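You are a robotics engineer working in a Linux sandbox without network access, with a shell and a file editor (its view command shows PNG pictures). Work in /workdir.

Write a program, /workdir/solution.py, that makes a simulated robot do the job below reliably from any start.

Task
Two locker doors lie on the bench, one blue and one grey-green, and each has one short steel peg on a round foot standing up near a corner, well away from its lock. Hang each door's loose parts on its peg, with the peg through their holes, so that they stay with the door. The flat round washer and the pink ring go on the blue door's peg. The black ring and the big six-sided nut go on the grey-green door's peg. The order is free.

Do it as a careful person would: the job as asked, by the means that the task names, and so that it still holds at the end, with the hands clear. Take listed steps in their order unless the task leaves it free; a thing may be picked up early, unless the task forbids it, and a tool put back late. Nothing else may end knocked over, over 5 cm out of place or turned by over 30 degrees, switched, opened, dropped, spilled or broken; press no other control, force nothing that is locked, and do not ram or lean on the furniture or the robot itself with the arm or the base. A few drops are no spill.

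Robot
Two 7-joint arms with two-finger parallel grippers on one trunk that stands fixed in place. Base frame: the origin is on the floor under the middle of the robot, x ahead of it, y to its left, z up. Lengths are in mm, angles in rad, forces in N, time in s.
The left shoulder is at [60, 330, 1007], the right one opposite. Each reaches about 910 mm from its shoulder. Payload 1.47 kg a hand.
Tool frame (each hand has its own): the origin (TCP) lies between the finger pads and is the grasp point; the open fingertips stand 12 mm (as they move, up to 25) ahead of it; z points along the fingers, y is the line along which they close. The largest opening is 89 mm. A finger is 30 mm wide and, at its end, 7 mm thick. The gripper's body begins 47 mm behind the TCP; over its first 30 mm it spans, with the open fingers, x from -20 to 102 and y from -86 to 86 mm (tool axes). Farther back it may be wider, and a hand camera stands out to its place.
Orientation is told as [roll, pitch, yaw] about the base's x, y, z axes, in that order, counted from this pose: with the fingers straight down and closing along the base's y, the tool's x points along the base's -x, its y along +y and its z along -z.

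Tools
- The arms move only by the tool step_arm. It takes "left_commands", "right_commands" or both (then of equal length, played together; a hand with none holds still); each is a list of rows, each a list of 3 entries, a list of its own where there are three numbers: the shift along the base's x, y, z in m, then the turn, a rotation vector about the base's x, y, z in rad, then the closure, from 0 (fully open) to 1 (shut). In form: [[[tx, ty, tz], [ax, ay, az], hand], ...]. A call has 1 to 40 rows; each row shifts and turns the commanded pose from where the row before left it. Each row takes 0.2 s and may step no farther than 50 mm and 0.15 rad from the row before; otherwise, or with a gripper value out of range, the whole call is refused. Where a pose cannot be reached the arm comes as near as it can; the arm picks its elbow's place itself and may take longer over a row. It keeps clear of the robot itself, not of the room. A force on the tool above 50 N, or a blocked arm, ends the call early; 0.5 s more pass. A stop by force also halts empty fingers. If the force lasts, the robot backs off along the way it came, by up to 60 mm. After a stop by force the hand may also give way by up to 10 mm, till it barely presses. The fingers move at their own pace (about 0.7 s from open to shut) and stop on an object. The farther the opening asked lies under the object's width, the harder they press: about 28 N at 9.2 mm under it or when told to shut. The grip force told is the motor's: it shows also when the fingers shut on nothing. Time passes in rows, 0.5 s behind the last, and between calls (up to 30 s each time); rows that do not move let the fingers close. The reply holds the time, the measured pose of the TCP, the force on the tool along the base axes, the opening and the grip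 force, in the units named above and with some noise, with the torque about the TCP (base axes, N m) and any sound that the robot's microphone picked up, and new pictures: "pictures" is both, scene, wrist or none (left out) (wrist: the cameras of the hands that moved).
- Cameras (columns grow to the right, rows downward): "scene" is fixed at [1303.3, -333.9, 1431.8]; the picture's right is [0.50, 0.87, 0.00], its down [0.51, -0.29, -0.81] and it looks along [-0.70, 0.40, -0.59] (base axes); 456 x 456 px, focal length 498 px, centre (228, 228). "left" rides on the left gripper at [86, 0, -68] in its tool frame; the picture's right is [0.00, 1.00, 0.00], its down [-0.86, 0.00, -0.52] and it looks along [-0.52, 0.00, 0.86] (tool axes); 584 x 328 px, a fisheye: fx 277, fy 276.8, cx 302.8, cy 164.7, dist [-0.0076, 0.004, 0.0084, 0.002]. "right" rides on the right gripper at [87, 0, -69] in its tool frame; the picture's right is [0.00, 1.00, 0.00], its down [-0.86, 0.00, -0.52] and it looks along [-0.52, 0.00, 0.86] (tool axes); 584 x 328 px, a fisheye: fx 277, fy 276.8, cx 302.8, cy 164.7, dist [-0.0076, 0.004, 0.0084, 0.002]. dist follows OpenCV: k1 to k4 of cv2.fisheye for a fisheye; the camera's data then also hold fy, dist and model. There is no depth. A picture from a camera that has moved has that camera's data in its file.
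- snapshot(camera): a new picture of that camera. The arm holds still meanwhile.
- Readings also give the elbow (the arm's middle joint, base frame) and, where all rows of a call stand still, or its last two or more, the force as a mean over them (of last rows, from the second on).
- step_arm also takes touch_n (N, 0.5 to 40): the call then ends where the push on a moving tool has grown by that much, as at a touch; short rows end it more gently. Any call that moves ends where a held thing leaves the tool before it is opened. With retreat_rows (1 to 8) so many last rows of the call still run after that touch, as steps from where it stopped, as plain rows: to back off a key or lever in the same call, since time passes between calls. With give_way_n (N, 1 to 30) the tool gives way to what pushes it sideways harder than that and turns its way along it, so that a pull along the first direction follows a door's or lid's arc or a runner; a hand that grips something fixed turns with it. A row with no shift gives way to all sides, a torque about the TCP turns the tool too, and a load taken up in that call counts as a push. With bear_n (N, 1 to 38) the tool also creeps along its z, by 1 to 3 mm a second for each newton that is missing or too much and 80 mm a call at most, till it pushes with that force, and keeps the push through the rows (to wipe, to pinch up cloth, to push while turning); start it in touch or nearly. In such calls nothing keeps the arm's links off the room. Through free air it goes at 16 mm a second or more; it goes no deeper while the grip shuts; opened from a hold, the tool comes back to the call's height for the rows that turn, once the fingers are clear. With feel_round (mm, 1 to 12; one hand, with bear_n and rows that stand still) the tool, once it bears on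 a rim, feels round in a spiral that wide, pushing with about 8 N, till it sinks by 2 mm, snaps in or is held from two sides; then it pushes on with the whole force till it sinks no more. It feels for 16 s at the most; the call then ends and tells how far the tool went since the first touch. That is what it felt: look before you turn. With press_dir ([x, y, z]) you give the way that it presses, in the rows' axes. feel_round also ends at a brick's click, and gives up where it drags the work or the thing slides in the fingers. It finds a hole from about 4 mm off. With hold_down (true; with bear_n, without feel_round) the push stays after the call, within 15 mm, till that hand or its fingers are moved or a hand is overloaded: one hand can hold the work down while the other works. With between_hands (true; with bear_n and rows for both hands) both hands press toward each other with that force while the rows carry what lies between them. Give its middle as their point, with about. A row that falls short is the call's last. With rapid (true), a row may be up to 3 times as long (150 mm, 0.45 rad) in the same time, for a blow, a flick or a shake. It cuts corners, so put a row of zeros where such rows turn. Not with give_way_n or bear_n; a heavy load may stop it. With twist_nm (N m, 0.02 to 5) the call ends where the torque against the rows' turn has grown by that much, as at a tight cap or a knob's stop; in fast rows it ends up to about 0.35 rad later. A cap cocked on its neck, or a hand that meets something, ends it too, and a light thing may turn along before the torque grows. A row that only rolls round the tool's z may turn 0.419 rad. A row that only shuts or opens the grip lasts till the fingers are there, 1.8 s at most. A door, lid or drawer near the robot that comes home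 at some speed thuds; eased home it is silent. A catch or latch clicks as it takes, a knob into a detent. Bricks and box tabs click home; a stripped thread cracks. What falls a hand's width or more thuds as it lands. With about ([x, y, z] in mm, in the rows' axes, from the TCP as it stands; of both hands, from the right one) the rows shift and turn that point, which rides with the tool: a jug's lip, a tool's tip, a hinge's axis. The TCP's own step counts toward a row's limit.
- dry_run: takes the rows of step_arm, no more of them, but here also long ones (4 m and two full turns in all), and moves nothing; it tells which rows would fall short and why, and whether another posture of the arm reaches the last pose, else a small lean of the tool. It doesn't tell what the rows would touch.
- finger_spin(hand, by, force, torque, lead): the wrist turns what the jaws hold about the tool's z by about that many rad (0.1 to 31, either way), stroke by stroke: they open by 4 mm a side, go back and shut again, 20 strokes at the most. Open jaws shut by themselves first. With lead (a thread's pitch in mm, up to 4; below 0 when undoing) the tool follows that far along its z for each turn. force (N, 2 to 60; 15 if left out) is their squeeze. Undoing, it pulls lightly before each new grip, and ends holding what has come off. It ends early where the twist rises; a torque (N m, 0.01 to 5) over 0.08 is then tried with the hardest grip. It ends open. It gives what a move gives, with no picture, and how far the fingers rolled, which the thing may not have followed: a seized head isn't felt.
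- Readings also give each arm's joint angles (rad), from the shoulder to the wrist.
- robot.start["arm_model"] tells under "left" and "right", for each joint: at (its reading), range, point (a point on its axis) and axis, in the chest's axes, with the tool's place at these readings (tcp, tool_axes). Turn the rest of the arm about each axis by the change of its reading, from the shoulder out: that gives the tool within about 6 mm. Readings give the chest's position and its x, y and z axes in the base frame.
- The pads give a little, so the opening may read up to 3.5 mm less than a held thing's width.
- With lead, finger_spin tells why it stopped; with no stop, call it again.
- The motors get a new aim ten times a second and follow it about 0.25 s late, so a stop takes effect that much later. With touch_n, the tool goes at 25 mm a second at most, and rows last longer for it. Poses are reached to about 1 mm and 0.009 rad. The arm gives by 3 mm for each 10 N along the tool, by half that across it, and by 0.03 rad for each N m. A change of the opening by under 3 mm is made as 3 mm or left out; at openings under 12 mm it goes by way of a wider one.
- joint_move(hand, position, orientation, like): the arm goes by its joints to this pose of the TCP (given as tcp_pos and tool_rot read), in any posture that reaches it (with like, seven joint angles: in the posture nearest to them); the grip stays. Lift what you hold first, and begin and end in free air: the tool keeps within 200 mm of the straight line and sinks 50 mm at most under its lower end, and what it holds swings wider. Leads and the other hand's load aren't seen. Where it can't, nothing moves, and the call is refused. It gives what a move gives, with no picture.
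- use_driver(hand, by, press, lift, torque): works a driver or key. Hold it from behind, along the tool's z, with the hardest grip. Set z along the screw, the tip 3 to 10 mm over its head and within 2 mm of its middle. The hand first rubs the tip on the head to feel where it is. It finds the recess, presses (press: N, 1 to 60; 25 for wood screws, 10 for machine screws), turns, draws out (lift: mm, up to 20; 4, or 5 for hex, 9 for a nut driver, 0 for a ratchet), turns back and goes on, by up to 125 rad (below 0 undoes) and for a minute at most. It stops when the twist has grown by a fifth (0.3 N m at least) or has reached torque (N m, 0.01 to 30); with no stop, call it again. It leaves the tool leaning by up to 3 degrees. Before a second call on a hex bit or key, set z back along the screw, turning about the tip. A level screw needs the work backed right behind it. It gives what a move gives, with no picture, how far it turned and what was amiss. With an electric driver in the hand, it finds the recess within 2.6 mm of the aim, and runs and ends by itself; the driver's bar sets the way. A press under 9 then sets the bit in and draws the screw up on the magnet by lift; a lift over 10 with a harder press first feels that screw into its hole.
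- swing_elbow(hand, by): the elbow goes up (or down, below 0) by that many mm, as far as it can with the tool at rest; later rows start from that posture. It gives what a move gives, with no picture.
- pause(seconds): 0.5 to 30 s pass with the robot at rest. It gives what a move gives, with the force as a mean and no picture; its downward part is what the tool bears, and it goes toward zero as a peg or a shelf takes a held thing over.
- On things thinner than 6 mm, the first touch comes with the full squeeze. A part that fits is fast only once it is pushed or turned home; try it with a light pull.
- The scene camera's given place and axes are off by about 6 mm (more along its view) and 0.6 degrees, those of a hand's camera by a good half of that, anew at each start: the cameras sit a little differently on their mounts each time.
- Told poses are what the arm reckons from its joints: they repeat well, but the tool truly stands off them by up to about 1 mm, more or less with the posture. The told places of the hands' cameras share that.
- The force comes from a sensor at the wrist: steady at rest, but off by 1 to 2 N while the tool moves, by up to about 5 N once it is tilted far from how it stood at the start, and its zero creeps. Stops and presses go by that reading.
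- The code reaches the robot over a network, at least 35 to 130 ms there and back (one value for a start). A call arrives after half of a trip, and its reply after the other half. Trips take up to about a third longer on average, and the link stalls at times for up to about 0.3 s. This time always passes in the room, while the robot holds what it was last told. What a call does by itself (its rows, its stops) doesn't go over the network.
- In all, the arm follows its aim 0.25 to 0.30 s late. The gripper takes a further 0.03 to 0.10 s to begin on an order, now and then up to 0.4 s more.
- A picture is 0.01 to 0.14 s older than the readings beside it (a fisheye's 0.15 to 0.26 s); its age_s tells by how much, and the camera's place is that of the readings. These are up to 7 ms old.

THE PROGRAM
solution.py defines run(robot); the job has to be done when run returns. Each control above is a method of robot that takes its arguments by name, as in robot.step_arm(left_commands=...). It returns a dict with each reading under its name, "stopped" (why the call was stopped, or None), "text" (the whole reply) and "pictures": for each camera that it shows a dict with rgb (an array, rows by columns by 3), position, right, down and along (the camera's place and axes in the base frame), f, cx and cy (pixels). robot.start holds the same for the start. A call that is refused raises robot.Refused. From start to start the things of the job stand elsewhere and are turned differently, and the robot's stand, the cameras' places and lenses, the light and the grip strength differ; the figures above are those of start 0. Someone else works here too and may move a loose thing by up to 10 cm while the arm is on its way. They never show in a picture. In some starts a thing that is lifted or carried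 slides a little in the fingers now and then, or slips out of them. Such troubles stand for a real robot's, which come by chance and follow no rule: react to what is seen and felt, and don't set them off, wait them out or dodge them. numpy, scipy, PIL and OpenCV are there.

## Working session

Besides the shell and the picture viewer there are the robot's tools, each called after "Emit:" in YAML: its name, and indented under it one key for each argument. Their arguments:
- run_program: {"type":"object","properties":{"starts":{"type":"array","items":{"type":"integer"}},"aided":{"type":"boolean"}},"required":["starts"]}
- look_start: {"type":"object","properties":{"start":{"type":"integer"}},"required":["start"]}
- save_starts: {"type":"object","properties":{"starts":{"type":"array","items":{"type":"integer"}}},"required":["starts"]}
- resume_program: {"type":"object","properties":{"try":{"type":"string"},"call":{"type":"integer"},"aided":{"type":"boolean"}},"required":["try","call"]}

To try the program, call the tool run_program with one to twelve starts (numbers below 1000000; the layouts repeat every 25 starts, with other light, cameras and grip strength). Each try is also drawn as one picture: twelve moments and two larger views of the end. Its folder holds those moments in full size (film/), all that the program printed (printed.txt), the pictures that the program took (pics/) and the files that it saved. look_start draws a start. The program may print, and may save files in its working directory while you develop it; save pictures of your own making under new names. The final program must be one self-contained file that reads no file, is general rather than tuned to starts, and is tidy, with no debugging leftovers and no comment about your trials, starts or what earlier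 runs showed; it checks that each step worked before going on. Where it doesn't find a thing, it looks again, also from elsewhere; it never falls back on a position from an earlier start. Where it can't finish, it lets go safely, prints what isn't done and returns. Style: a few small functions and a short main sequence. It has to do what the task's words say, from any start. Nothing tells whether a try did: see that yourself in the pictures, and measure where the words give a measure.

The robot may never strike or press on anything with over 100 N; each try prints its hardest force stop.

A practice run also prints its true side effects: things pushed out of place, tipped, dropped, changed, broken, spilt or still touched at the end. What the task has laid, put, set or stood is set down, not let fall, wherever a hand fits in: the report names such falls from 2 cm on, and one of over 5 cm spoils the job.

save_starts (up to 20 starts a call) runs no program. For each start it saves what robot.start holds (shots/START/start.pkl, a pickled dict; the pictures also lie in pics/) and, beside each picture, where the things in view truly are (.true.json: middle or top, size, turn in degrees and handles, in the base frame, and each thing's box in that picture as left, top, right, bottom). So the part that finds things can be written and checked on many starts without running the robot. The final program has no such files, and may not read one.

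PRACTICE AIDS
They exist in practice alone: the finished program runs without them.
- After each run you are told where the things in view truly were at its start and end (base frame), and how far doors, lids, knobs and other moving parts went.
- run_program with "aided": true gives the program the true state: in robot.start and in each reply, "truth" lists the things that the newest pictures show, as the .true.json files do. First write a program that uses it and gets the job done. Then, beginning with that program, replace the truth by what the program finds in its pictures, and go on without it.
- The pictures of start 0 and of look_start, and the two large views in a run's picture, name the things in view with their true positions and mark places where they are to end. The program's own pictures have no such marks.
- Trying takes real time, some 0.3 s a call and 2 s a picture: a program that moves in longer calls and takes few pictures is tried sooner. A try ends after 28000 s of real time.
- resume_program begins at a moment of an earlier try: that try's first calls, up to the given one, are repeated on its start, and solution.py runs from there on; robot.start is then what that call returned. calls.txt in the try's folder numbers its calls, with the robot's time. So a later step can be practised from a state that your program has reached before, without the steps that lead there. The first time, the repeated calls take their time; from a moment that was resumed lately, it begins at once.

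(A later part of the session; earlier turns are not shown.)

```bash
cd /workdir; cat -n dev/main.py | sed -n 1,360p
```

```text
     1	"""Hang each locker door's loose parts on its peg, guided by the hand cameras and by touch.
     2	
     3	Lengths are in mm and angles in rad, in the robot's base frame. A thing's place is the middle of
     4	its top face (a peg's: of its foot). A hand's pose is (x, y, z, heading, tilt): the fingers close
     5	level and lean by tilt from straight down toward the heading, with the camera on their upper side.
     6	"""
     7	from collections import namedtuple
     8	from itertools import permutations, product
     9	
    10	import cv2
    11	import numpy as np
    12	from numpy.linalg import norm
    13	from scipy.optimize import least_squares
    14	from scipy.spatial.transform import Rotation
    15	
    16	TILTS = np.arange(0, 1.16, 0.05)
    17	
    18	# Size of a thing; then how it is taken: the opening, the tilts that will do and the height of the
    19	# fingertips over its underside. Only upright fingers get hold of the thin washer.
    20	Thing = namedtuple("Thing", "radius hole height opening tilts lift", defaults=[None] * 3)
    21	THINGS = {
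    22	    "washer": Thing(16.4, 7.3, 3, 41, TILTS[:1], 0.0),
    23	    "pink ring": Thing(20.5, 12.1, 12, 49, TILTS[6:], 1.5),
    24	    "black ring": Thing(20.5, 12.1, 12, 49, TILTS[6:], 1.5),
    25	    "nut": Thing(12, 6.7, 13, 33, TILTS[6:], 2.5),
    26	    "peg": Thing(13, 0, 12),
    27	}
    28	# The pegs are short. To have them pass through every hole, the pink ring goes on top of the
    29	# washer and the black ring goes down around the nut.
    30	JOBS = {"blue": ["washer", "pink ring"], "grey-green": ["nut", "black ring"]}
    31	
    32	BENCH = 780.0
    33	FOOT_TOP, NUT_TOP, PEG_TIP, DOOR_RIM, CARRY = BENCH + np.array([15, 28, 29, 30, 48])
    34	UP = np.array([0.0, 0.0, 1.0])
    35	CAMERA, CAMERA_LEAN = np.array([86, 0, -68]), 0.545  # in the tool frame
    36	FINGERTIP = np.array([-15, 0, 25.4])  # the lowest edge of the leaning fingers
    37	BETWEEN_TIPS = np.array([-5, 0, 20])
    38	HOVER, NEAR_LOOK, FAR_LOOK = 55, 190, 290
    39	SURVEY = np.array([(480 + 200 * row, 35 + 105 * column, BENCH) for column in range(-5, 6)
    40	                   for row in range(3) if (row + column) % 2 and row + abs(column) <= 5])
    41	SECOND_SURVEY = SURVEY + (-50, -70, 0)
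    42	FAIR_MATCH, GOOD_MATCH = 0.38, 0.5  # scores that do to follow a thing, and to know it
    43	ATTEMPTS = 14
    44	
    45	Match = namedtuple("Match", "score place yaw")
    46	
    47	
    48	class Setback(Exception):
    49	    """A step did not work; the message says which."""
    50	
    51	
    52	# ---------------------------------------------------------------- geometry
    53	
    54	def level(heading):
    55	    return np.stack([np.cos(heading), np.sin(heading), np.zeros_like(heading)], -1)
    56	
    57	
    58	def apart(a, b):
    59	    return norm((a - b)[..., :2], axis=-1)
    60	
    61	
    62	def tool_axes(heading, tilt):
    63	    ahead, cos, sin = level(heading), np.cos(tilt), np.sin(tilt)
    64	    return np.column_stack([cos * ahead + sin * UP, np.cross(ahead, UP), sin * ahead - cos * UP])
    65	
    66	
    67	def pose_for(point, heading, tilt, tool_point):
    68	    """The pose that brings a point of the tool frame to a point of the room."""
    69	    return np.r_[point - tool_axes(heading, tilt) @ tool_point, heading, tilt]
    70	
    71	
    72	def raised(pose, by):
    73	    return pose + [0, 0, by, 0, 0]
    74	
    75	
    76	# ---------------------------------------------------------------- pictures
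    77	
    78	def project(picture, points, mount=np.zeros(6)):
    79	    """Pixels of points in a fisheye picture; mount shifts and turns the camera from its told place."""
    80	    axes = np.column_stack([picture["right"], picture["down"], picture["along"]])
    81	    local = ((points - picture["position"]) @ axes - mount[:3]) @ cv2.Rodrigues(mount[3:])[0]
    82	    radius = norm(local[..., :2], axis=-1, keepdims=True) + 1e-9
    83	    angle = np.arctan2(radius, local[..., 2:])
    84	    angle *= np.polyval([*picture["dist"][::-1], 1], angle ** 2)
    85	    return local[..., :2] * angle / radius * [picture["f"], picture["fy"]] + [picture["cx"], picture["cy"]]
    86	
    87	
    88	def sample(picture, points):
    89	    """Colours at a 2-D array of points; NaN outside the picture."""
    90	    pixels = project(picture, points, picture["mount"]).astype(np.float32)
    91	    colours = cv2.remap(picture["rgb"].astype(np.float32), pixels, None, cv2.INTER_CUBIC,
    92	                        borderValue=(np.nan,) * 3)
    93	    return np.maximum(colours, 0) + 10
    94	
    95	
    96	def grid(centre, span, scale):
    97	    steps = np.arange(-span * scale, span * scale + 1) / scale
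    98	    return centre + np.stack(np.meshgrid(steps, steps, 0, indexing="ij"), -1)[:, :, 0]
    99	
   100	
   101	def log_colour(picture, place, radius):
   102	    """Median log (red, green, blue) on a level circle."""
   103	    circle = place + radius * level(np.linspace(0, 2 * np.pi, 36))
   104	    return np.log(np.median(sample(picture, circle[None])[0], axis=0))
   105	
   106	
   107	def wood_warmth(picture):
   108	    """The log of red over blue above which a colour is the bench's wood."""
   109	    rgb = picture["rgb"][::4, ::4] + 10.0
   110	    return 0.55 * np.percentile(np.log(rgb[..., 0] / rgb[..., 2]), 85)
   111	
   112	
   113	def has_colour_of(name, picture, place):
   114	    thing = THINGS[name]
   115	    red, green, blue = log_colour(picture, place, thing.radius - 3.5)
   116	    pink, brass = red + blue - 2 * green > 0.2, green - blue > 0.25
   117	    return {"pink ring": pink, "black ring": not pink}.get(name, not (pink or brass))
   118	
   119	
   120	def edge_field(view, scale):
   121	    """Edges as complex numbers: twice the direction, with a strength that levels off at 1."""
   122	    along_x, along_y = np.gradient(cv2.GaussianBlur(np.sqrt(view), (0, 0), 0.4 + 0.3 * scale), axis=(0, 1))
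   123	    field = np.nan_to_num(((along_x + 1j * along_y) ** 2).sum(-1))
   124	    strength = np.sqrt(np.abs(field)) + 1e-6
   125	    return field / (strength * (strength + 0.15 / np.sqrt(scale)))
   126	
   127	
   128	def outline_kernel(name, yaw, scale):
   129	    """The edge field that a thing's top face gives: its rim and its hole."""
   130	    thing = THINGS[name]
   131	    normals = circle = np.exp(2j * np.pi * (np.arange(120) + 0.5) / 120)
   132	    if name == "nut":
   133	        normals = np.exp(1j * np.pi / 3 * np.round(np.angle(circle) * 3 / np.pi))
   134	    points = thing.radius * circle / (circle / normals).real
   135	    if thing.hole:
   136	        inner = circle[::4 if name == "nut" else 2]
   137	        points, normals = np.r_[points, thing.hole * inner], np.r_[normals, inner]
   138	    points, normals = points * np.exp(1j * yaw) * scale, normals * np.exp(1j * yaw)
   139	    steps = np.arange(-(thing.radius + 3) * scale, (thing.radius + 3) * scale + 1)[:, None]
   140	    rows, columns = (np.maximum(1 - np.abs(steps - p), 0) for p in (points.real, points.imag))
   141	    return (rows * normals ** 2) @ columns.T / len(points)
   142	
   143	
   144	def matches(picture, name, around, span, scale, least):
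   145	    """Where the thing's outline shows on the level of a place, best first."""
   146	    margin = 26
   147	    field = edge_field(sample(picture, grid(around, span + margin, scale)), scale)
   148	    yaws = np.arange(6 * scale if name == "nut" else 1) * np.pi / (18 * scale)
   149	    scores = np.array([sum(cv2.filter2D(np.float32(part(field)), -1, part(outline_kernel(name, yaw, scale)))
   150	                           for part in (np.real, np.imag)) for yaw in yaws])
   151	    scores = scores[:, margin * scale:-margin * scale, margin * scale:-margin * scale]
   152	    if name == "nut":  # round things fit as well when the outline is turned from flats to corners
   153	        scores = np.minimum(scores, 2.5 * (scores - np.roll(scores, len(yaws) // 2, axis=0)))
   154	    best, places = scores.max(0), grid(around, span, scale)
   155	    peaks = (best == cv2.dilate(best, np.ones((15 * scale,) * 2))) & (best > least)
   156	    found = [Match(best[i, j], places[i, j], yaws[scores[:, i, j].argmax()]) for i, j in np.argwhere(peaks)]
   157	    return sorted(found, key=lambda m: -m.score)
   158	
   159	
   160	def see(picture, name, around, span=12):
   161	    """The thing in a close picture, about where it is expected."""
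   162	    found = matches(picture, name, around, span, 4, FAIR_MATCH)
   163	    if not found:
   164	        raise Setback(f"the {name} is not where it was expected")
   165	    return found[0]
   166	
   167	
   168	def intersect(pictures, places, leeway):
   169	    """The point that several pictures show at these places, and the change of the camera's mount
   170	    that suits them best. leeway: how far the point and the mount are likely to be off."""
   171	    pixels = [project(picture, place, picture["mount"]) for picture, place in zip(pictures, places)]
   172	    guess = np.mean(places, axis=0)
   173	
   174	    def misfit(scaled):
   175	        point, change = guess + (scaled * leeway)[:3], (scaled * leeway)[3:]
   176	        return np.r_[np.ravel([project(picture, point, picture["mount"] + change) - pixel
   177	                               for picture, pixel in zip(pictures, pixels)]), scaled]
   178	
   179	    change = least_squares(misfit, np.zeros(9)).x * leeway
   180	    return guess + change[:3], change[3:]
   181	
   182	
   183	def likely_places(pictures, name, tops, taken):
   184	    """The few best places for a thing in pictures from high up, away from the taken ones."""
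   185	    found = []
   186	    for picture, top in product(pictures, tops):
   187	        drop = (top - picture["position"][2]) / picture["along"][2]
   188	        middle = picture["position"] + drop * picture["along"]
   189	        found += [m for m in matches(picture, name, middle, 240, 1, GOOD_MATCH)
   190	                  if has_colour_of(name, picture, m.place)]
   191	    places = []
   192	    for match in sorted(found, key=lambda m: -m.score):
   193	        if all(apart(match.place, other) > 22 for other in places + taken):
   194	            places.append(match.place)
   195	    return places[:4]
   196	
   197	
   198	def edge_strength(picture, points):
   199	    return np.abs(edge_field(sample(picture, points), 1))
   200	
   201	
   202	def sharp_edges(pictures, place):
   203	    """Points around a place where both pictures show an edge too sharp for grain or shadow."""
   204	    points = grid(place, 70, 1)
   205	    first, second = (edge_strength(picture, points) for picture in pictures)
   206	    return points[np.minimum(first, cv2.dilate(second, np.ones((7, 7)))) > 0.87]
   207	
   208	
   209	def new_edges(before, after, points):
   210	    """The edges in a picture that an earlier one from the same place lacks."""
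   211	    known = cv2.dilate(edge_strength(dict(before, mount=after["mount"]), points), np.ones((5, 5)))
   212	    return np.maximum(edge_strength(after, points) - known, 0)
   213	
   214	
   215	def map_rims(pictures):
   216	    """Points on the borders of all that stands on the bench, at the height of the doors' rims."""
   217	    points = grid(np.r_[SURVEY.mean(0)[:2], DOOR_RIM], 720, 0.5)
   218	    wood = np.zeros(points.shape[:2], bool)
   219	    for picture in pictures:
   220	        red, _, blue = cv2.split(cv2.GaussianBlur(sample(picture, points), (0, 0), 0.6))
   221	        near = apart(points, picture["position"]) < 330
   222	        wood |= near & (np.log(red / blue) > wood_warmth(picture)) & (red > 0.5 * np.median(picture["rgb"]))
   223	    things = cv2.morphologyEx(np.uint8(~wood), cv2.MORPH_OPEN, np.ones((5, 5)))
   224	    return points[things > cv2.erode(things, np.ones((15, 15)))]
   225	
   226	
   227	# ---------------------------------------------------------------- the hands
   228	
   229	class Hand:
   230	    def __init__(self, robot, side):
   231	        outward = 1 if side == "left" else -1
   232	        self.robot, self.side, self.reply = robot, side, robot.start
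   233	        self.shoulder = np.array([60, 330 * outward, 1007])
   234	        self.rest = np.array([450, 520 * outward, 1020, 0, 0])
   235	        self.closure, self.mount = 0.0, np.zeros(6)
   236	        self.took_at = None
   237	
   238	    def read(self, name):
   239	        return np.array(self.reply[f"{self.side}_{name}"])
   240	
   241	    @property
   242	    def tcp(self):
   243	        return self.read("tcp_pos")
   244	
   245	    @property
   246	    def axes(self):
   247	        return Rotation.from_euler("xyz", self.read("tool_rot")).as_matrix() * [-1, 1, -1]
   248	
   249	    def where(self, tool_point):
   250	        return self.tcp + self.axes @ tool_point
   251	
   252	    def in_tool(self, point):
   253	        return (point - self.tcp) @ self.axes
   254	
   255	    def heading_to(self, place):
   256	        return np.arctan2(*(place - self.shoulder)[1::-1])
   257	
   258	    def reaches(self, pose):
   259	        """Whether the wrist, 247 mm behind the TCP and 76 mm to its side, is well within reach."""
   260	        forward = tool_axes(*pose[3:])[:, 2]
   261	        to_wrist = pose[:3] - 247 * forward - self.shoulder
   262	        return np.hypot(to_wrist @ forward, norm(np.cross(to_wrist, forward)) - 76) < 640
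   263	
   264	    def first_in_reach(self, poses):
   265	        return next((pose for pose in poses if self.reaches(pose)), poses[-1])
   266	
   267	    def play(self, shift=0 * UP, turn=0 * UP, step=40, rows=1, **options):
   268	        rows = int(np.clip(np.ceil(max(norm(shift) / step, norm(turn) / 0.14)), rows, 40))
   269	        row = [(shift / rows / 1000).tolist(), (turn / rows).tolist(), self.closure]
   270	        self.reply = self.robot.step_arm(**{f"{self.side}_commands": [row] * rows}, **options)
   271	
   272	    def turn_to(self, pose):
   273	        return Rotation.from_matrix(tool_axes(*pose[3:]) @ self.axes.T).as_rotvec()
   274	
   275	    def move(self, pose):
   276	        for _ in range(3):
   277	            self.play(pose[:3] - self.tcp, self.turn_to(pose))
   278	            if self.reply["stopped"]:
   279	                raise Setback(self.reply["stopped"].split(";")[0])
   280	            if norm(pose[:3] - self.tcp) < 4 and norm(self.turn_to(pose)) < 0.03:
   281	                return
   282	        raise Setback(f"the {self.side} hand fell short of its goal")
   283	
   284	    def feel(self, shift, force=2, step=1.5):
   285	        """Go slowly, until a touch."""
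   286	        self.play(shift, step=step, touch_n=force)
   287	
   288	    def rise(self):
   289	        """Go straight up until the fingertips are clear of the doors."""
   290	        self.play(max(CARRY + 2 - self.where(FINGERTIP)[2], 0) * UP, step=15)
   291	
   292	    def grip(self, opening):
   293	        self.closure = 1 - opening / 89
   294	        self.play()
   295	
   296	    def holds(self):
   297	        return self.closure == 1 and self.read("finger_gap") > 18
   298	
   299	    def look(self):
   300	        self.play(rows=4, pictures="wrist")
   301	        return dict(self.reply["pictures"][self.side], mount=self.mount)
   302	
   303	    def look_at(self, place, height, sideways=0, swing=0, least_tilt=0.3):
   304	        heading, self.closure = self.heading_to(place) + swing, 0.0
   305	        eye = place + height * UP + sideways * level(heading + np.pi / 2)
   306	        self.move(self.first_in_reach([
   307	            pose_for(eye - height * np.tan(tilt - CAMERA_LEAN) * level(heading), heading, tilt, CAMERA)
   308	            for tilt in TILTS[TILTS >= least_tilt]]))
   309	        return self.look()
   310	
   311	    def look_closely(self, place):
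   312	        return [self.look_at(place, NEAR_LOOK, sideways) for sideways in (-45, 45)]
   313	
   314	    def turn_camera_outward(self):
   315	        """Go to rest and make the half turn of the wrist, the way round that its range allows."""
   316	        last_axis = self.robot.start["arm_model"][self.side]["axis"][-1]
   317	        way = np.sign(self.read("joint angles")[-1] * last_axis[2])
   318	        for heading in (np.pi, np.pi / 2, 0):
   319	            self.move(np.r_[self.rest[:3], way * heading, 0])
   320	
   321	    def park(self):
   322	        if norm(self.tcp - self.rest[:3]) > 20:
   323	            self.play(max(self.rest[2] - 60 - self.tcp[2], 0) * UP)
   324	            self.move(self.rest)
   325	
   326	    def let_go(self):
   327	        """Set down what is still held where it was taken, and get clear."""
   328	        self.play(rows=3)
   329	        self.rise()
   330	        if self.holds():
   331	            self.play((self.took_at[:3] - self.tcp) * [1, 1, 0], self.turn_to(self.took_at))
   332	        if self.holds():
   333	            self.feel(self.took_at[:3] - self.tcp - 8 * UP)
   334	            self.grip(self.read("finger_gap") + 10)
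   335	            self.rise()
   336	
   337	
   338	# ---------------------------------------------------------------- finding things
   339	
   340	class Bench:
   341	    """The two hands, and what is known about the things before them."""
   342	
   343	    def __init__(self, robot):
   344	        self.hands = [Hand(robot, side) for side in ("left", "right")]
   345	        self.places, self.pegs = {}, {}
   346	        self.hung = {door: [] for door in JOBS}
   347	        self.attempts = {name: 0 for name in THINGS}
   348	        self.blocked = {name: [] for name in THINGS}  # headings that left no room for the fingers
   349	        self.first_pictures = self.rims = self.edges = None
   350	
   351	    def hand_for(self, *places):
   352	        """The hand that has the shorter reach to these places; the other gets out of its way."""
   353	        self.hands.sort(key=lambda hand: apart(np.array(places), hand.shoulder).max())
   354	        self.hands[1].park()
   355	        return self.hand
   356	
   357	    @property
   358	    def hand(self):
   359	        """The hand that is at work."""
   360	        return self.hands[0]
```

```bash
cd /workdir; cat -n dev/main.py | sed -n 360,720p; cat dev/hook.py dev/lean.py dev/drop.py; ls runs | tail -20
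```

```text
   360	        return self.hands[0]
   361	
   362	    def survey(self, spots):
   363	        return [self.hand_for(spot).look_at(spot, FAR_LOOK, least_tilt=0.5) for spot in spots]
   364	
   365	    def others(self, name):
   366	        return [place for other, place in self.places.items() if other != name]
   367	
   368	    def to_do(self):
   369	        return [(name, door) for door, names in JOBS.items() for name in names
   370	                if name not in self.hung[door] and self.attempts[name] < ATTEMPTS]
   371	
   372	
   373	def inspect(hand, name, place):
   374	    """Measure a thing's place, height and turn from two close pictures, and the edges around it."""
   375	    pictures = hand.look_closely(place)
   376	    for _ in range(2):
   377	        found = [see(picture, name, place, 16) for picture in pictures]
   378	        place, _ = intersect(pictures, [m.place for m in found], np.r_[50, 50, 50, np.zeros(6)])
   379	    if apart(found[0].place, found[1].place) > 2.5 or place[2] < BENCH + THINGS[name].height - 8:
   380	        raise Setback(f"two pictures of the {name} do not agree")
   381	    best = max(found, key=lambda m: m.score)
   382	    if best.score < GOOD_MATCH or not any(has_colour_of(name, picture, place) for picture in pictures):
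   383	        raise Setback(f"that is not the {name}")
   384	    return best._replace(place=place), sharp_edges(pictures, place)
   385	
   386	
   387	def calibrate(hand, peg):
   388	    """Look at a peg from several sides, to learn its place and how the camera sits on the hand."""
   389	    views = ((175, -90, -0.8, 0.35), (175, 90, -0.8, 0.35), (145, 0, 0, 0), (175, 0, 0, 0.6),
   390	             (175, -90, 0.8, 0.35), (175, 90, 0.8, 0.35))
   391	    pictures = [hand.look_at(peg, *view) for view in views]
   392	    for _ in range(2):
   393	        pictures = [dict(picture, mount=hand.mount) for picture in pictures]
   394	        places = [see(picture, "peg", peg, 18).place for picture in pictures]
   395	        peg, change = intersect(pictures, places, np.r_[50, 50, 0.7, 3, 3, 7, [0.005] * 3])
   396	        hand.mount = hand.mount + change
   397	    return peg
   398	
   399	
   400	def find_pegs(bench):
   401	    """Survey the bench, tell the doors apart by colour and calibrate each hand on its nearer peg."""
   402	    pictures = []
   403	    for spots in (SURVEY, SECOND_SURVEY):
   404	        pictures += bench.survey(spots)
   405	        pegs = [place for place in likely_places(pictures, "peg", [FOOT_TOP], [])
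   406	                if stands_on_door(pictures, place)][:2]
   407	        if len(pegs) == 2:
   408	            break
   409	    else:
   410	        raise Setback("the two pegs were not found")
   411	    first, second = (np.array([log_colour(picture, peg, 32) for picture in pictures]) for peg in pegs)
   412	    if np.nanmedian((first - second) @ [0, -1, 1]) < 0:
   413	        pegs.reverse()
   414	    bench.pegs, bench.first_pictures, bench.rims = dict(zip(JOBS, pegs)), pictures, map_rims(pictures)
   415	    for name in ("pink ring", "black ring", "washer", "nut"):
   416	        for place in likely_places(pictures, name, [BENCH + THINGS[name].height], pegs + bench.others(name))[:1]:
   417	            bench.places[name] = place
   418	    for hand, other in permutations(bench.hands):
   419	        other.park()
   420	        door = min(JOBS, key=lambda d: apart(bench.pegs[d], hand.shoulder))
   421	        bench.pegs[door] = calibrate(hand, bench.pegs[door])
   422	
   423	
   424	def stands_on_door(pictures, place):
   425	    picture = min(pictures, key=lambda p: apart(p["position"], place))
   426	    red, _, blue = log_colour(picture, place - 12 * UP, 32)
   427	    return red - blue < wood_warmth(picture)
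   428	
   429	
   430	def spots_around(place):
   431	    return np.r_[place[:2], BENCH] + [(0, 0, 0), (-80, -40, 0), (-80, 40, 0)]
   432	
   433	
   434	def recheck_peg(bench, door):
   435	    """Have the part that was hung last looked at again; if the peg is bare, find the peg again."""
   436	    if bench.hung[door]:
   437	        bench.hung[door].pop()
   438	        return
   439	    pictures = bench.survey(spots_around(bench.pegs[door]))
   440	    for place in likely_places(pictures, "peg", [FOOT_TOP], []):
   441	        if apart(place, bench.pegs[door]) < 150 and stands_on_door(pictures, place):
   442	            bench.pegs[door] = place
   443	            return
   444	
   445	
   446	def search(bench, name):
   447	    """Places to try for a part: where it was last, then around there, then all over the bench."""
   448	    tops = BENCH + THINGS[name].height + np.array([0, 20, 40])
   449	    surveys = [SECOND_SURVEY, SURVEY]
   450	    if name in bench.places:
   451	        yield bench.places[name]
   452	        surveys.insert(0, spots_around(bench.places[name]))
   453	    for spots in surveys:
   454	        yield from likely_places(bench.survey(spots), name, tops, bench.others(name))
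   455	
   456	
   457	def find(bench, name, door):
   458	    for place in search(bench, name):
   459	        try:
   460	            seen, bench.edges = inspect(bench.hand_for(place, bench.pegs[door]), name, place)
   461	        except Setback:
   462	            continue
   463	        bench.places[name] = seen.place
   464	        return seen
   465	    return None
   466	
   467	
   468	# ---------------------------------------------------------------- taking and hanging
   469	
   470	def obstacles(bench, name, place):
   471	    """Points near a part that the fingers have to keep off."""
   472	    circle = level(np.linspace(0, 2 * np.pi, 24))
   473	    points = np.vstack([bench.rims, bench.edges] + [other + 20 * circle for other in bench.others(name)])
   474	    distance = apart(points, place)
   475	    return points[(distance > THINGS[name].radius + 5) & (distance < 120)]
   476	
   477	
   478	def plan_grasp(hand, name, seen, peg, points, blocked):
   479	    """The pose, fingertips level with the part's underside, that leaves the fingers the most room."""
   480	    part, straight = THINGS[name], hand.heading_to(seen.place)
   481	    headings = seen.yaw + np.arange(-3.5, 3) * np.pi / 3 if name == "nut" else straight + np.arange(-16, 17) / 10
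   482	    plans = []
   483	    for heading in headings[np.abs(headings - straight) < 1.61]:
   484	        for tilt in part.tilts:
   485	            # Leaning fingers end in a wedge; the part belongs in the middle of its width.
   486	            depth, slope = (part.height - part.lift) / 2, np.tan(tilt) + 1e-6
   487	            ahead = (min(depth / slope, 30 * np.cos(tilt)) - depth * slope) / 2
   488	            pose = pose_for(seen.place - part.height * UP - ahead * level(heading), heading, tilt, FINGERTIP)
   489	            over_peg = pose_for(np.r_[peg[:2], CARRY], hand.heading_to(peg), max(tilt, 0.2), FINGERTIP)
   490	            if all(map(hand.reaches, (pose, raised(pose, HOVER), over_peg))):
   491	                along = (points - seen.place) @ level(heading) + ahead
   492	                across = np.abs((points - seen.place) @ level(heading + np.pi / 2))
   493	                room = np.max([across - part.opening / 2 - 16, along - 27 * np.cos(tilt), -30 * slope - along], 0)
   494	                merit = room.min(initial=5) - 3 * abs(heading - straight) - 10 * tilt
   495	                plans.append((merit - 30 * sum(abs(heading - h) < 0.5 for h in blocked), pose))
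   496	                break
   497	    return max(plans, key=lambda plan: plan[0])[1] if plans else None
   498	
   499	
   500	def drag(hand, name, place, points, distance):
   501	    """Hook the shut fingertips into a part's hole and draw it nearer, to where there is room."""
   502	    goals = place + distance * level(np.arange(16) * np.pi / 8)
   503	    goal = max(goals, key=lambda g: apart(points, g).min(initial=45) - 0.2 * apart(g, hand.shoulder))
   504	    hover = place + (HOVER - THINGS[name].height) * UP
   505	    hand.move(hand.first_in_reach([pose_for(hover, hand.heading_to(place), tilt, FINGERTIP) for tilt in TILTS[12:]]))
   506	    hand.grip(0)
   507	    hand.feel(-(HOVER + 5) * UP)
   508	    hand.feel(goal - place - 1.5 * UP, 7, step=3)
   509	
   510	
   511	def lay_flat(bench, name):
   512	    """A part that is not found may lean or stand on edge: drag what is new near its last place."""
   513	    if name in bench.places:
   514	        nearest = np.argsort(apart(SURVEY, bench.places[name]))[:3]
   515	        points = grid(np.r_[bench.places[name][:2], FOOT_TOP], 150, 1)
   516	        change = sum(new_edges(bench.first_pictures[view], picture, points)
   517	                     for view, picture in zip(nearest, bench.survey(SURVEY[nearest])))
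   518	        for other in bench.others(name):
   519	            change[apart(points, other) < 32] = 0
   520	        change = cv2.GaussianBlur(change, (0, 0), THINGS[name].radius)
   521	        if change.max() > 0.08:
   522	            place = points.reshape(-1, 3)[change.argmax()]
   523	            bench.edges = sharp_edges(bench.hand_for(place).look_closely(place), place)
   524	            drag(bench.hand, name, place, obstacles(bench, name, place), 35)
   525	            raise Setback(f"the {name} had to be laid flat")
   526	
   527	
   528	def pick(bench, hand, name, seen, door):
   529	    """Take a part and lift it; returns its place in the tool frame."""
   530	    part, points, blocked = THINGS[name], obstacles(bench, name, seen.place), bench.blocked[name]
   531	    pose = plan_grasp(hand, name, seen, bench.pegs[door], points, blocked)
   532	    if pose is None:
   533	        drag(hand, name, seen.place, points, 60)
   534	        raise Setback(f"the {name} had to be drawn nearer")
   535	    hand.move(raised(pose, HOVER))
   536	    hand.grip(part.opening)
   537	    hand.feel(pose[:3] - hand.tcp - 8 * UP)
   538	    drawn_back = 0.0027 * (part.opening - 19) ** 2 * np.cos(pose[4])  # the tips move on arcs
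   539	    above = hand.tcp[2] + drawn_back - pose[2] if hand.reply["stopped"] else 0
   540	    place = seen.place + (above < 7) * above * UP
   541	    for match in matches(hand.look(), name, place, 12, 4, FAIR_MATCH)[:1]:  # a door's rim may hide it
   542	        place = match.place
   543	    if apart(place, seen.place) > 6:
   544	        raise Setback(f"the {name} has moved")
   545	    if above >= 7:
   546	        blocked.append(pose[3])
   547	        if len(blocked) % 2:
   548	            hand.rise()
   549	            drag(hand, name, seen.place, points, 25)
   550	        raise Setback(f"there was no room for the fingers beside the {name}")
   551	    hand.play(part.lift * UP)
   552	    hand.grip(0)
   553	    hand.took_at = np.r_[hand.tcp, pose[3:]]
   554	    if not abs(hand.read("finger_gap") - 2 * part.radius) < 7:
   555	        hand.grip(part.opening)
   556	        raise Setback(f"the fingers did not get the {name}")
   557	    held = hand.in_tool(place)
   558	    hand.rise()
   559	    return held
   560	
   561	
   562	def bring(hand, name, held, place, heading):
   563	    """Move a held part to a place and look at it there; returns the picture and where it is held."""
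   564	    if hand.holds():
   565	        tilts = hand.took_at[4] + TILTS[:5]
   566	        hand.move(hand.first_in_reach([pose_for(place, heading, tilt, held) for tilt in tilts]))
   567	        picture = hand.look()
   568	    if not hand.holds():
   569	        raise Setback(f"the {name} slipped out of the fingers")
   570	    return picture, hand.in_tool(see(picture, name, hand.where(held)).place)
   571	
   572	
   573	def lies_on_peg(name, place, peg):
   574	    part = THINGS[name]
   575	    return apart(place, peg) < part.radius and place[2] - part.height < PEG_TIP - 6
   576	
   577	
   578	def lower_onto_peg(hand, name, held, seat, force):
   579	    """Lower a part until it rests on the seat around the peg; tells whether it got there."""
   580	    hover = np.r_[seat[:2], CARRY + THINGS[name].height]
   581	    _, held = bring(hand, name, held, hover, hand.heading_to(seat))
   582	    hand.play(hover - 8 * UP - hand.where(held), step=5)
   583	    hand.feel((seat[2] - CARRY) * UP, force)
   584	    return lies_on_peg(name, see(hand.look(), name, hand.where(held)).place, seat)
   585	
   586	
   587	def work_around_nut(hand, name, held, nut, attempt):
   588	    """Work a ring down around the nut; tells whether it got there.
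   589	
   590	    The ring's hole has six flats that just fit the nut's. One of them is dipped beside the nut and
   591	    pushes it against the peg, which lines the two up; then the ring is levelled and pressed home.
   592	    The fingers' gap tells how far those flats are turned from the pads, but not which way.
   593	    """
   594	    part, sixth = THINGS[name], np.pi / 3
   595	    skew = sixth / 2 - np.arccos(min(hand.read("finger_gap") / (2 * part.radius), 1))
   596	    to_flat = np.pi / 2 + (-1) ** attempt * (skew + (0, 0.2, -0.2)[attempt // 2])
   597	    flat = nut.yaw + sixth * np.round((hand.heading_to(nut.place) + to_flat - nut.yaw) / sixth)
   598	    push, dip = level(flat), 0.25 * np.cross(level(flat), UP)
   599	    _, held = bring(hand, name, held, np.r_[nut.place[:2], CARRY + part.height], flat - to_flat)
   600	    edge = hand.in_tool(hand.where(held) - part.height * UP - part.hole * push)
   601	    beside_nut = nut.place - (part.hole + 7) * push
   602	    hand.play(beside_nut + 14 * UP - hand.where(edge), dip, rows=3, about=(hand.axes @ edge).tolist())
   603	    hand.feel(beside_nut - 10 * UP - hand.where(edge))
   604	    hand.feel(15 * push + 1.5 * UP, 4, step=1)
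   605	    hand.play(1.5 * push, -dip, rows=8, about=(hand.axes @ edge).tolist())
   606	    levelled = hand.tcp[2]
   607	    hand.feel(-6 * UP, 10, step=1)
   608	    if hand.tcp[2] > levelled - 1.5:
   609	        return False
   610	    hand.play(-3.5 * push)
   611	    hand.feel(-14 * UP, 15)
   612	    return True
   613	
   614	
   615	def hang(bench, hand, name, held, door):
   616	    """Carry a part to its peg, seat it there and let go."""
   617	    peg, hung, height, force = bench.pegs[door], bench.hung[door], THINGS[name].height, 2
   618	    short_of_peg = np.r_[peg[:2], CARRY + height] - 58 * level(hand.heading_to(peg))
   619	    for attempt in range(6):
   620	        picture, held = bring(hand, name, held, short_of_peg, hand.heading_to(peg))
   621	        if "nut" in hung and not matches(picture, "nut", np.r_[peg[:2], NUT_TOP], 20, 4, GOOD_MATCH):
   622	            hung.remove("nut")  # it sticks in the ring, so the two are pressed onto the peg together
   623	            force = 15
   624	        seat = np.r_[peg[:2], FOOT_TOP + sum(THINGS[other].height for other in hung)]
   625	        base = see(picture, hung[-1] if hung else "peg", seat, 20)
   626	        peg[:2] = base.place[:2]
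   627	        if (work_around_nut(hand, name, held, base, attempt) if "nut" in hung
   628	                else lower_onto_peg(hand, name, held, base.place, force)):
   629	            bench.places[name] = hand.where(held)
   630	            hand.grip(THINGS[name].opening)
   631	            hand.rise()
   632	            return
   633	        if "nut" in hung:  # resting on the nut shows how high the ring is held
   634	            held = hand.in_tool(np.r_[hand.where(held)[:2], NUT_TOP + height])
   635	        hand.rise()
   636	    raise Setback(f"the {name} did not go onto the peg")
   637	
   638	
   639	def work_on(bench, name, door):
   640	    """Find a part. It counts as hung once it is seen on its peg; until then, take it there."""
   641	    seen = find(bench, name, door)
   642	    if seen and lies_on_peg(name, seen.place, bench.pegs[door]):
   643	        bench.hung[door].append(name)
   644	        return
   645	    bench.attempts[name] += 1 if seen else 2
   646	    try:
   647	        if seen:
   648	            hang(bench, bench.hand, name, pick(bench, bench.hand, name, seen, door), door)
   649	        else:
   650	            lay_flat(bench, name)
   651	    except Setback as setback:
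   652	        print(f"Setback with the {name}: {setback}.")
   653	        failed_at_peg = bench.hand.holds()
   654	        bench.hand.let_go()
   655	        bench.places[name][:2] = bench.hand.where(BETWEEN_TIPS)[:2]
   656	        if failed_at_peg:
   657	            recheck_peg(bench, door)
   658	
   659	
   660	def run(robot):
   661	    bench = Bench(robot)
   662	    try:
   663	        for hand in bench.hands:
   664	            hand.turn_camera_outward()
   665	        find_pegs(bench)
   666	        while bench.to_do():
   667	            work_on(bench, *bench.to_do()[0])
   668	        for hand in bench.hands:
   669	            hand.park()
   670	    except (Setback, robot.Refused) as setback:
   671	        print(f"Stopping: {setback}.")
   672	        bench.hand.let_go()
   673	    for door, names in JOBS.items():
   674	        for name in names:
   675	            print(f"The {name} is {'on' if name in bench.hung[door] else 'NOT seen on'} the {door} door's peg.")


# ======== development logging (not part of the final program) ========
import pickle as _pk, traceback as _tb
_LOG=[]; _PICS=[]; _T={}
_N={'washer':'washer','handle ring':'pink ring','black handle ring':'black ring','big nut':'nut',"blue locker door's stay stud":'bluepeg',"teal locker door's stay stud":'tealpeg'}
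def _l(*a): _LOG.append(' '.join(str(np.round(x,2).tolist()) if isinstance(x,(np.ndarray,float,np.floating)) else str(x) for x in a))
_play=Hand.play
def _hplay(s,*a,**k):
    _play(s,*a,**k); r=s.reply
    for t in r.get('truth') or []:
        if t['name'] in _N: _T[_N[t['name']]]=t
    _l(f"  {r['time_s']:6.1f} {s.side[0]} tcp",s.tcp,'rot',s.read('tool_rot'),'gap',s.read('finger_gap'),'F',s.read('ft_force'),'q',np.round(s.read('joint angles'),1),('STOP '+r['stopped'][:110]) if r['stopped'] else '', 'PIC%d'%len(_PICS) if 'pictures' in k else '',' '.join(f"{n[:3]}({t['centre'][0]:.0f},{t['centre'][1]:.0f},{t['foot_top_z'][0]:.0f} y{t['yaw']:.0f} t{t['tilt']})" for n,t in _T.items() if s.read('finger_gap')<60 and 'peg' not in n and norm(t['centre']-s.tcp)<50))
Hand.play=_hplay
_look=Hand.look
def _hlook(s):
    p=_look(s); p['n']=len(_PICS); p['truth']={_N[t['name']]:t for t in s.reply.get('truth') or [] if t['name'] in _N}; p['tcp']=s.tcp; p['axes']=s.axes; p['gap']=s.read('finger_gap'); _PICS.append(p); return p
Hand.look=_hlook
_see=see
def see(picture,name,around,*a,**k):
    try: m=_see(picture,name,around,*a,**k)
    except Setback:
        _l('    see',picture['n'],name,'FAILED around',around,picture['truth'].get(name,{}).get('centre','')); picture.setdefault('fits',[]).append((name,around,None)); raise
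    picture.setdefault('fits',[]).append((name,around,m._asdict()))
    ts=[t for n,t in picture['truth'].items() if n==name or name=='peg' and n.endswith('peg')]
    e=''
    if ts:
        t=min(ts,key=lambda t:apart(np.array(t['centre']),m.place)); e=f"ERR {np.round(m.place-[*t['centre'][:2],795 if name=='peg' else t['foot_top_z'][1]],1).tolist()} tilt {t['tilt']}"
    _l('    see',picture['n'],name,round(float(m.score),2),m.place,'d',m.place-around,e); return m
def _wrap(n):
    f=globals()[n]
    def g(*a,**k):
        _l(n.upper(),*[x for x in a if isinstance(x,str) or isinstance(x,np.ndarray) and x.size<6])
        try: r=f(*a,**k)
        except Setback as e: _l(n.upper(),'SETBACK',e); raise
        _l(n.upper(),'->',r[0].place if n=='inspect' else r if not isinstance(r,list) else [np.round(x).tolist() for x in r]); return r
    globals()[n]=g
for _n in ('likely_places','inspect','calibrate','plan_grasp','drag','lay_flat','pick','hang','lower_onto_peg','work_around_nut'): _wrap(_n)
_cal=calibrate
def calibrate(h,p):
    r=_cal(h,p); _l('MOUNT',h.side,h.mount*[1,1,1,1e3,1e3,1e3]); return r
_run=run; _print=print
def print(*a):
    _l('PRINT',*a)
    if ' is on the ' not in a[0]: _print(*a)
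def run(robot):
    try: _run(robot)
    except Exception: _print(_tb.format_exc()[-900:])
    if _T: _print('TRUE',' | '.join(f"{n} {(np.array(_T[n]['centre'][:2])-_T[p]['centre'][:2]).astype(int).tolist()} z{_T[n]['foot_top_z'][0]:.0f} t{_T[n]['tilt']}" for n,p in (('washer','bluepeg'),('pink ring','bluepeg'),('nut','tealpeg'),('black ring','tealpeg')) if n in _T and p in _T))
    open('log.txt','w').write('\n'.join(_LOG)); _pk.dump(_PICS,open('log.pkl','wb'))

# ======== practice only: let each part tip off a rim once ========
_dropped=set(); _hang=hang
def hang(bench,hand,name,held,door):
    if name not in _dropped and hand.holds():
        _dropped.add(name); peg=bench.pegs[door]
        rng=np.random.default_rng(int(abs(hand.tcp[0]*1000+hand.tcp[1]*37)))
        over=rng.uniform(.2,.6)*THINGS[name].radius; k=rng.integers(4); a=rng.uniform(-40,30)
        off=[(a,65+over),(a,50-over),(-90-over,a-40),(-75+over,a-60)][k]
        goal=np.r_[peg[:2]+off,CARRY+THINGS[name].height]
        hand.play(goal-hand.where(held)); hand.play(-rng.uniform(9,15)*UP)
        _l('DROP',name,k,hand.where(held)-peg)
        if hand.holds(): hand.grip(THINGS[name].opening+8); hand.play(20*UP); hand.grip(0); hand.look()
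        _l('DROPPED',_T.get(name))
    return _hang(bench,hand,name,held,door)

# ======== practice only: open the fingers once per part on the way to the peg ========
_dropped=set(); _hang=hang
def hang(bench,hand,name,held,door):
    if name not in _dropped and hand.holds():
        _dropped.add(name); peg=bench.pegs[door]
        rng=np.random.default_rng(int(abs(hand.tcp[0]*1000+hand.tcp[1]*37)))
        goal=np.r_[peg[:2],CARRY+THINGS[name].height]-rng.uniform(20,58)*level(hand.heading_to(peg))
        f=rng.uniform(.3,1)
        hand.play(f*(goal-hand.where(held)),step=20)
        _l('DROP',name,f,hand.where(held)-peg)
        hand.grip(THINGS[name].opening); hand.grip(0)
        _l('DROPPED',_T.get(name))
    return _hang(bench,hand,name,held,door)
013_start13
013_start2
013_start6
014_start26
014_start28
014_start29
014_start32
015_start35
015_start36
015_start37
015_start39
015_start40
015_start41
016_start36
016_start41
016_start42
016_start43
017_start25
017_start27
017_start33
```

```bash
cd /workdir; cat dev/main.py dev/hook.py > solution.py; ls runs/015_start41 | head; cat dev/show.py dev/crop.py dev/drags.sh; grep -h "PRINT" runs/01[3-5]*/log.txt | grep -v "is on the" | sort | uniq -c | sort -rn | head -30
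```

```text
calls.txt
film
film.png
log.pkl
log.txt
pics
printed.txt
solution.py
import sys,re
# usage: show.py run from_pattern n [all]
L=open(f'runs/{sys.argv[1]}/log.txt').read().split('\n')
a,b=int(sys.argv[2]),int(sys.argv[3])
for i,l in enumerate(L[a:b],a):
    if re.search(r'gap 8[789]',l) and 'STOP' not in l and len(sys.argv)<5: continue
    l=re.sub(r' q \[.*?\]','',l) if len(sys.argv)<5 else l
    l=re.sub(r'STOP stopped in (row \d+) \(\w+ hand\): (the force on the tool changed by as much as was asked)?',r'STOP \1 ',l).replace('; the commanded pose now','|').replace('np.float32','').replace('np.float64','').replace(', ',' ')
    l=re.sub(r'\|.*?(?= (was|pin|nut|bla)\(|$)','',l); print(i,re.sub(r' +',' ',l)[:170])
import sys,pickle; sys.path.insert(0,'dev')
import main as M, numpy as np, cv2
from PIL import Image
def tile(p,size=260,raw=False):
    fits=p.get('fits',[])
    name,around,m=fits[-1] if fits else (None,p['tcp']+p['axes']@[0,0,20],None)
    c=M.project(p,np.array(around),p['mount']); r=max(30,int(277*34/np.linalg.norm(p['position']-around)))
    k=size/(2*r); A=np.array([[k,0,size/2-k*c[0]],[0,k,size/2-k*c[1]]])
    im=cv2.warpAffine(np.ascontiguousarray(p['rgb']),A,(size,size),flags=cv2.INTER_CUBIC)
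    im=(255*(im/255.)**.7).astype(np.uint8)
    if m and not raw:
        t=M.THINGS[name]; a=np.arange(12)*np.pi/6+m['yaw']
        for rr in (t.radius,t.hole):
            for q in M.project(p,m['place']+rr*M.level(a[::2] if name=='nut' else a),p['mount']): cv2.circle(im,tuple(np.int32(A@[*q,1])),1,(0,255,0),-1)
    cv2.putText(im,f"{p['n']} {name} {m['score']:.2f}" if m else f"{p['n']} {name} -",(3,12),0,.42,(255,255,0),1)
    return im
if __name__=='__main__':
    T=[]
    for a in sys.argv[1:]:
        r,ns=a.split(':'); P=pickle.load(open(f'runs/{r}/log.pkl','rb'))
        T+=[tile(P[int(n)]) for n in ns.split(',')]
    w=min(6,len(T)); T+=[T[0]*0]*(-len(T)%w)
    Image.fromarray(np.vstack([np.hstack(T[i:i+w]) for i in range(0,len(T),w)])).save('/tmp/a.png')
# usage: drags.sh run  -> compact list of drops and drags
grep -A5 '^DROPPED\|^DRAG [a-z]' runs/$1/log.txt | grep '^DROPPED\|^DRAG [a-z]\|gap 0.0' | sed -E "s/ q \[[^]]*\]//; s/, / /g; s/'size.*'yaw'/yaw/; s/'//g; s/STOP stopped in (row [0-9]+).*(now l|now|one)/STOP/; s/rot \[[^]]*\] gap 0.0//; s/^ *[0-9.]+ [lr] tcp/   /; s/ +/ /g" | awk '/^DRAG/{printf "\n%s",$0; n=0; next} /^DROPPED/{printf "\n%s",$0; n=9; next} {n++; if(n==2||n==3) printf " |%s",$0}' | cut -c1-210
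      5 PRINT Setback with the pink ring: there was no room for the fingers beside the pink ring.
      2 PRINT Setback with the washer: the washer had to be drawn nearer.
      2 PRINT Setback with the nut: there was no room for the fingers beside the nut.
      2 PRINT Setback with the nut: the nut was not found.
      1 PRINT The nut is NOT seen on the grey-green door's peg.
      1 PRINT Setback with the pink ring: the pink ring slipped out of the fingers.
      1 PRINT Setback with the pink ring: the pink ring is not where it was expected.
      1 PRINT Setback with the pink ring: stopped in row 8 (left hand): the held thing left the tool.
      1 PRINT Setback with the pink ring: stopped in row 15 (right hand): the held thing left the tool.
      1 PRINT Setback with the nut: the nut is not where it was expected.
      1 PRINT Setback with the black ring: there was no room for the fingers beside the black ring.
      1 PRINT Setback with the black ring: the right hand fell short of its goal.
      1 PRINT Setback with the black ring: the peg is not where it was expected.
      1 PRINT Setback with the black ring: the nut is not where it was expected.
      1 PRINT Setback with the black ring: the black ring did not go onto the peg.
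      1 PRINT Setback with the black ring: stopped in row 4 (right hand): the held thing left the tool.
```

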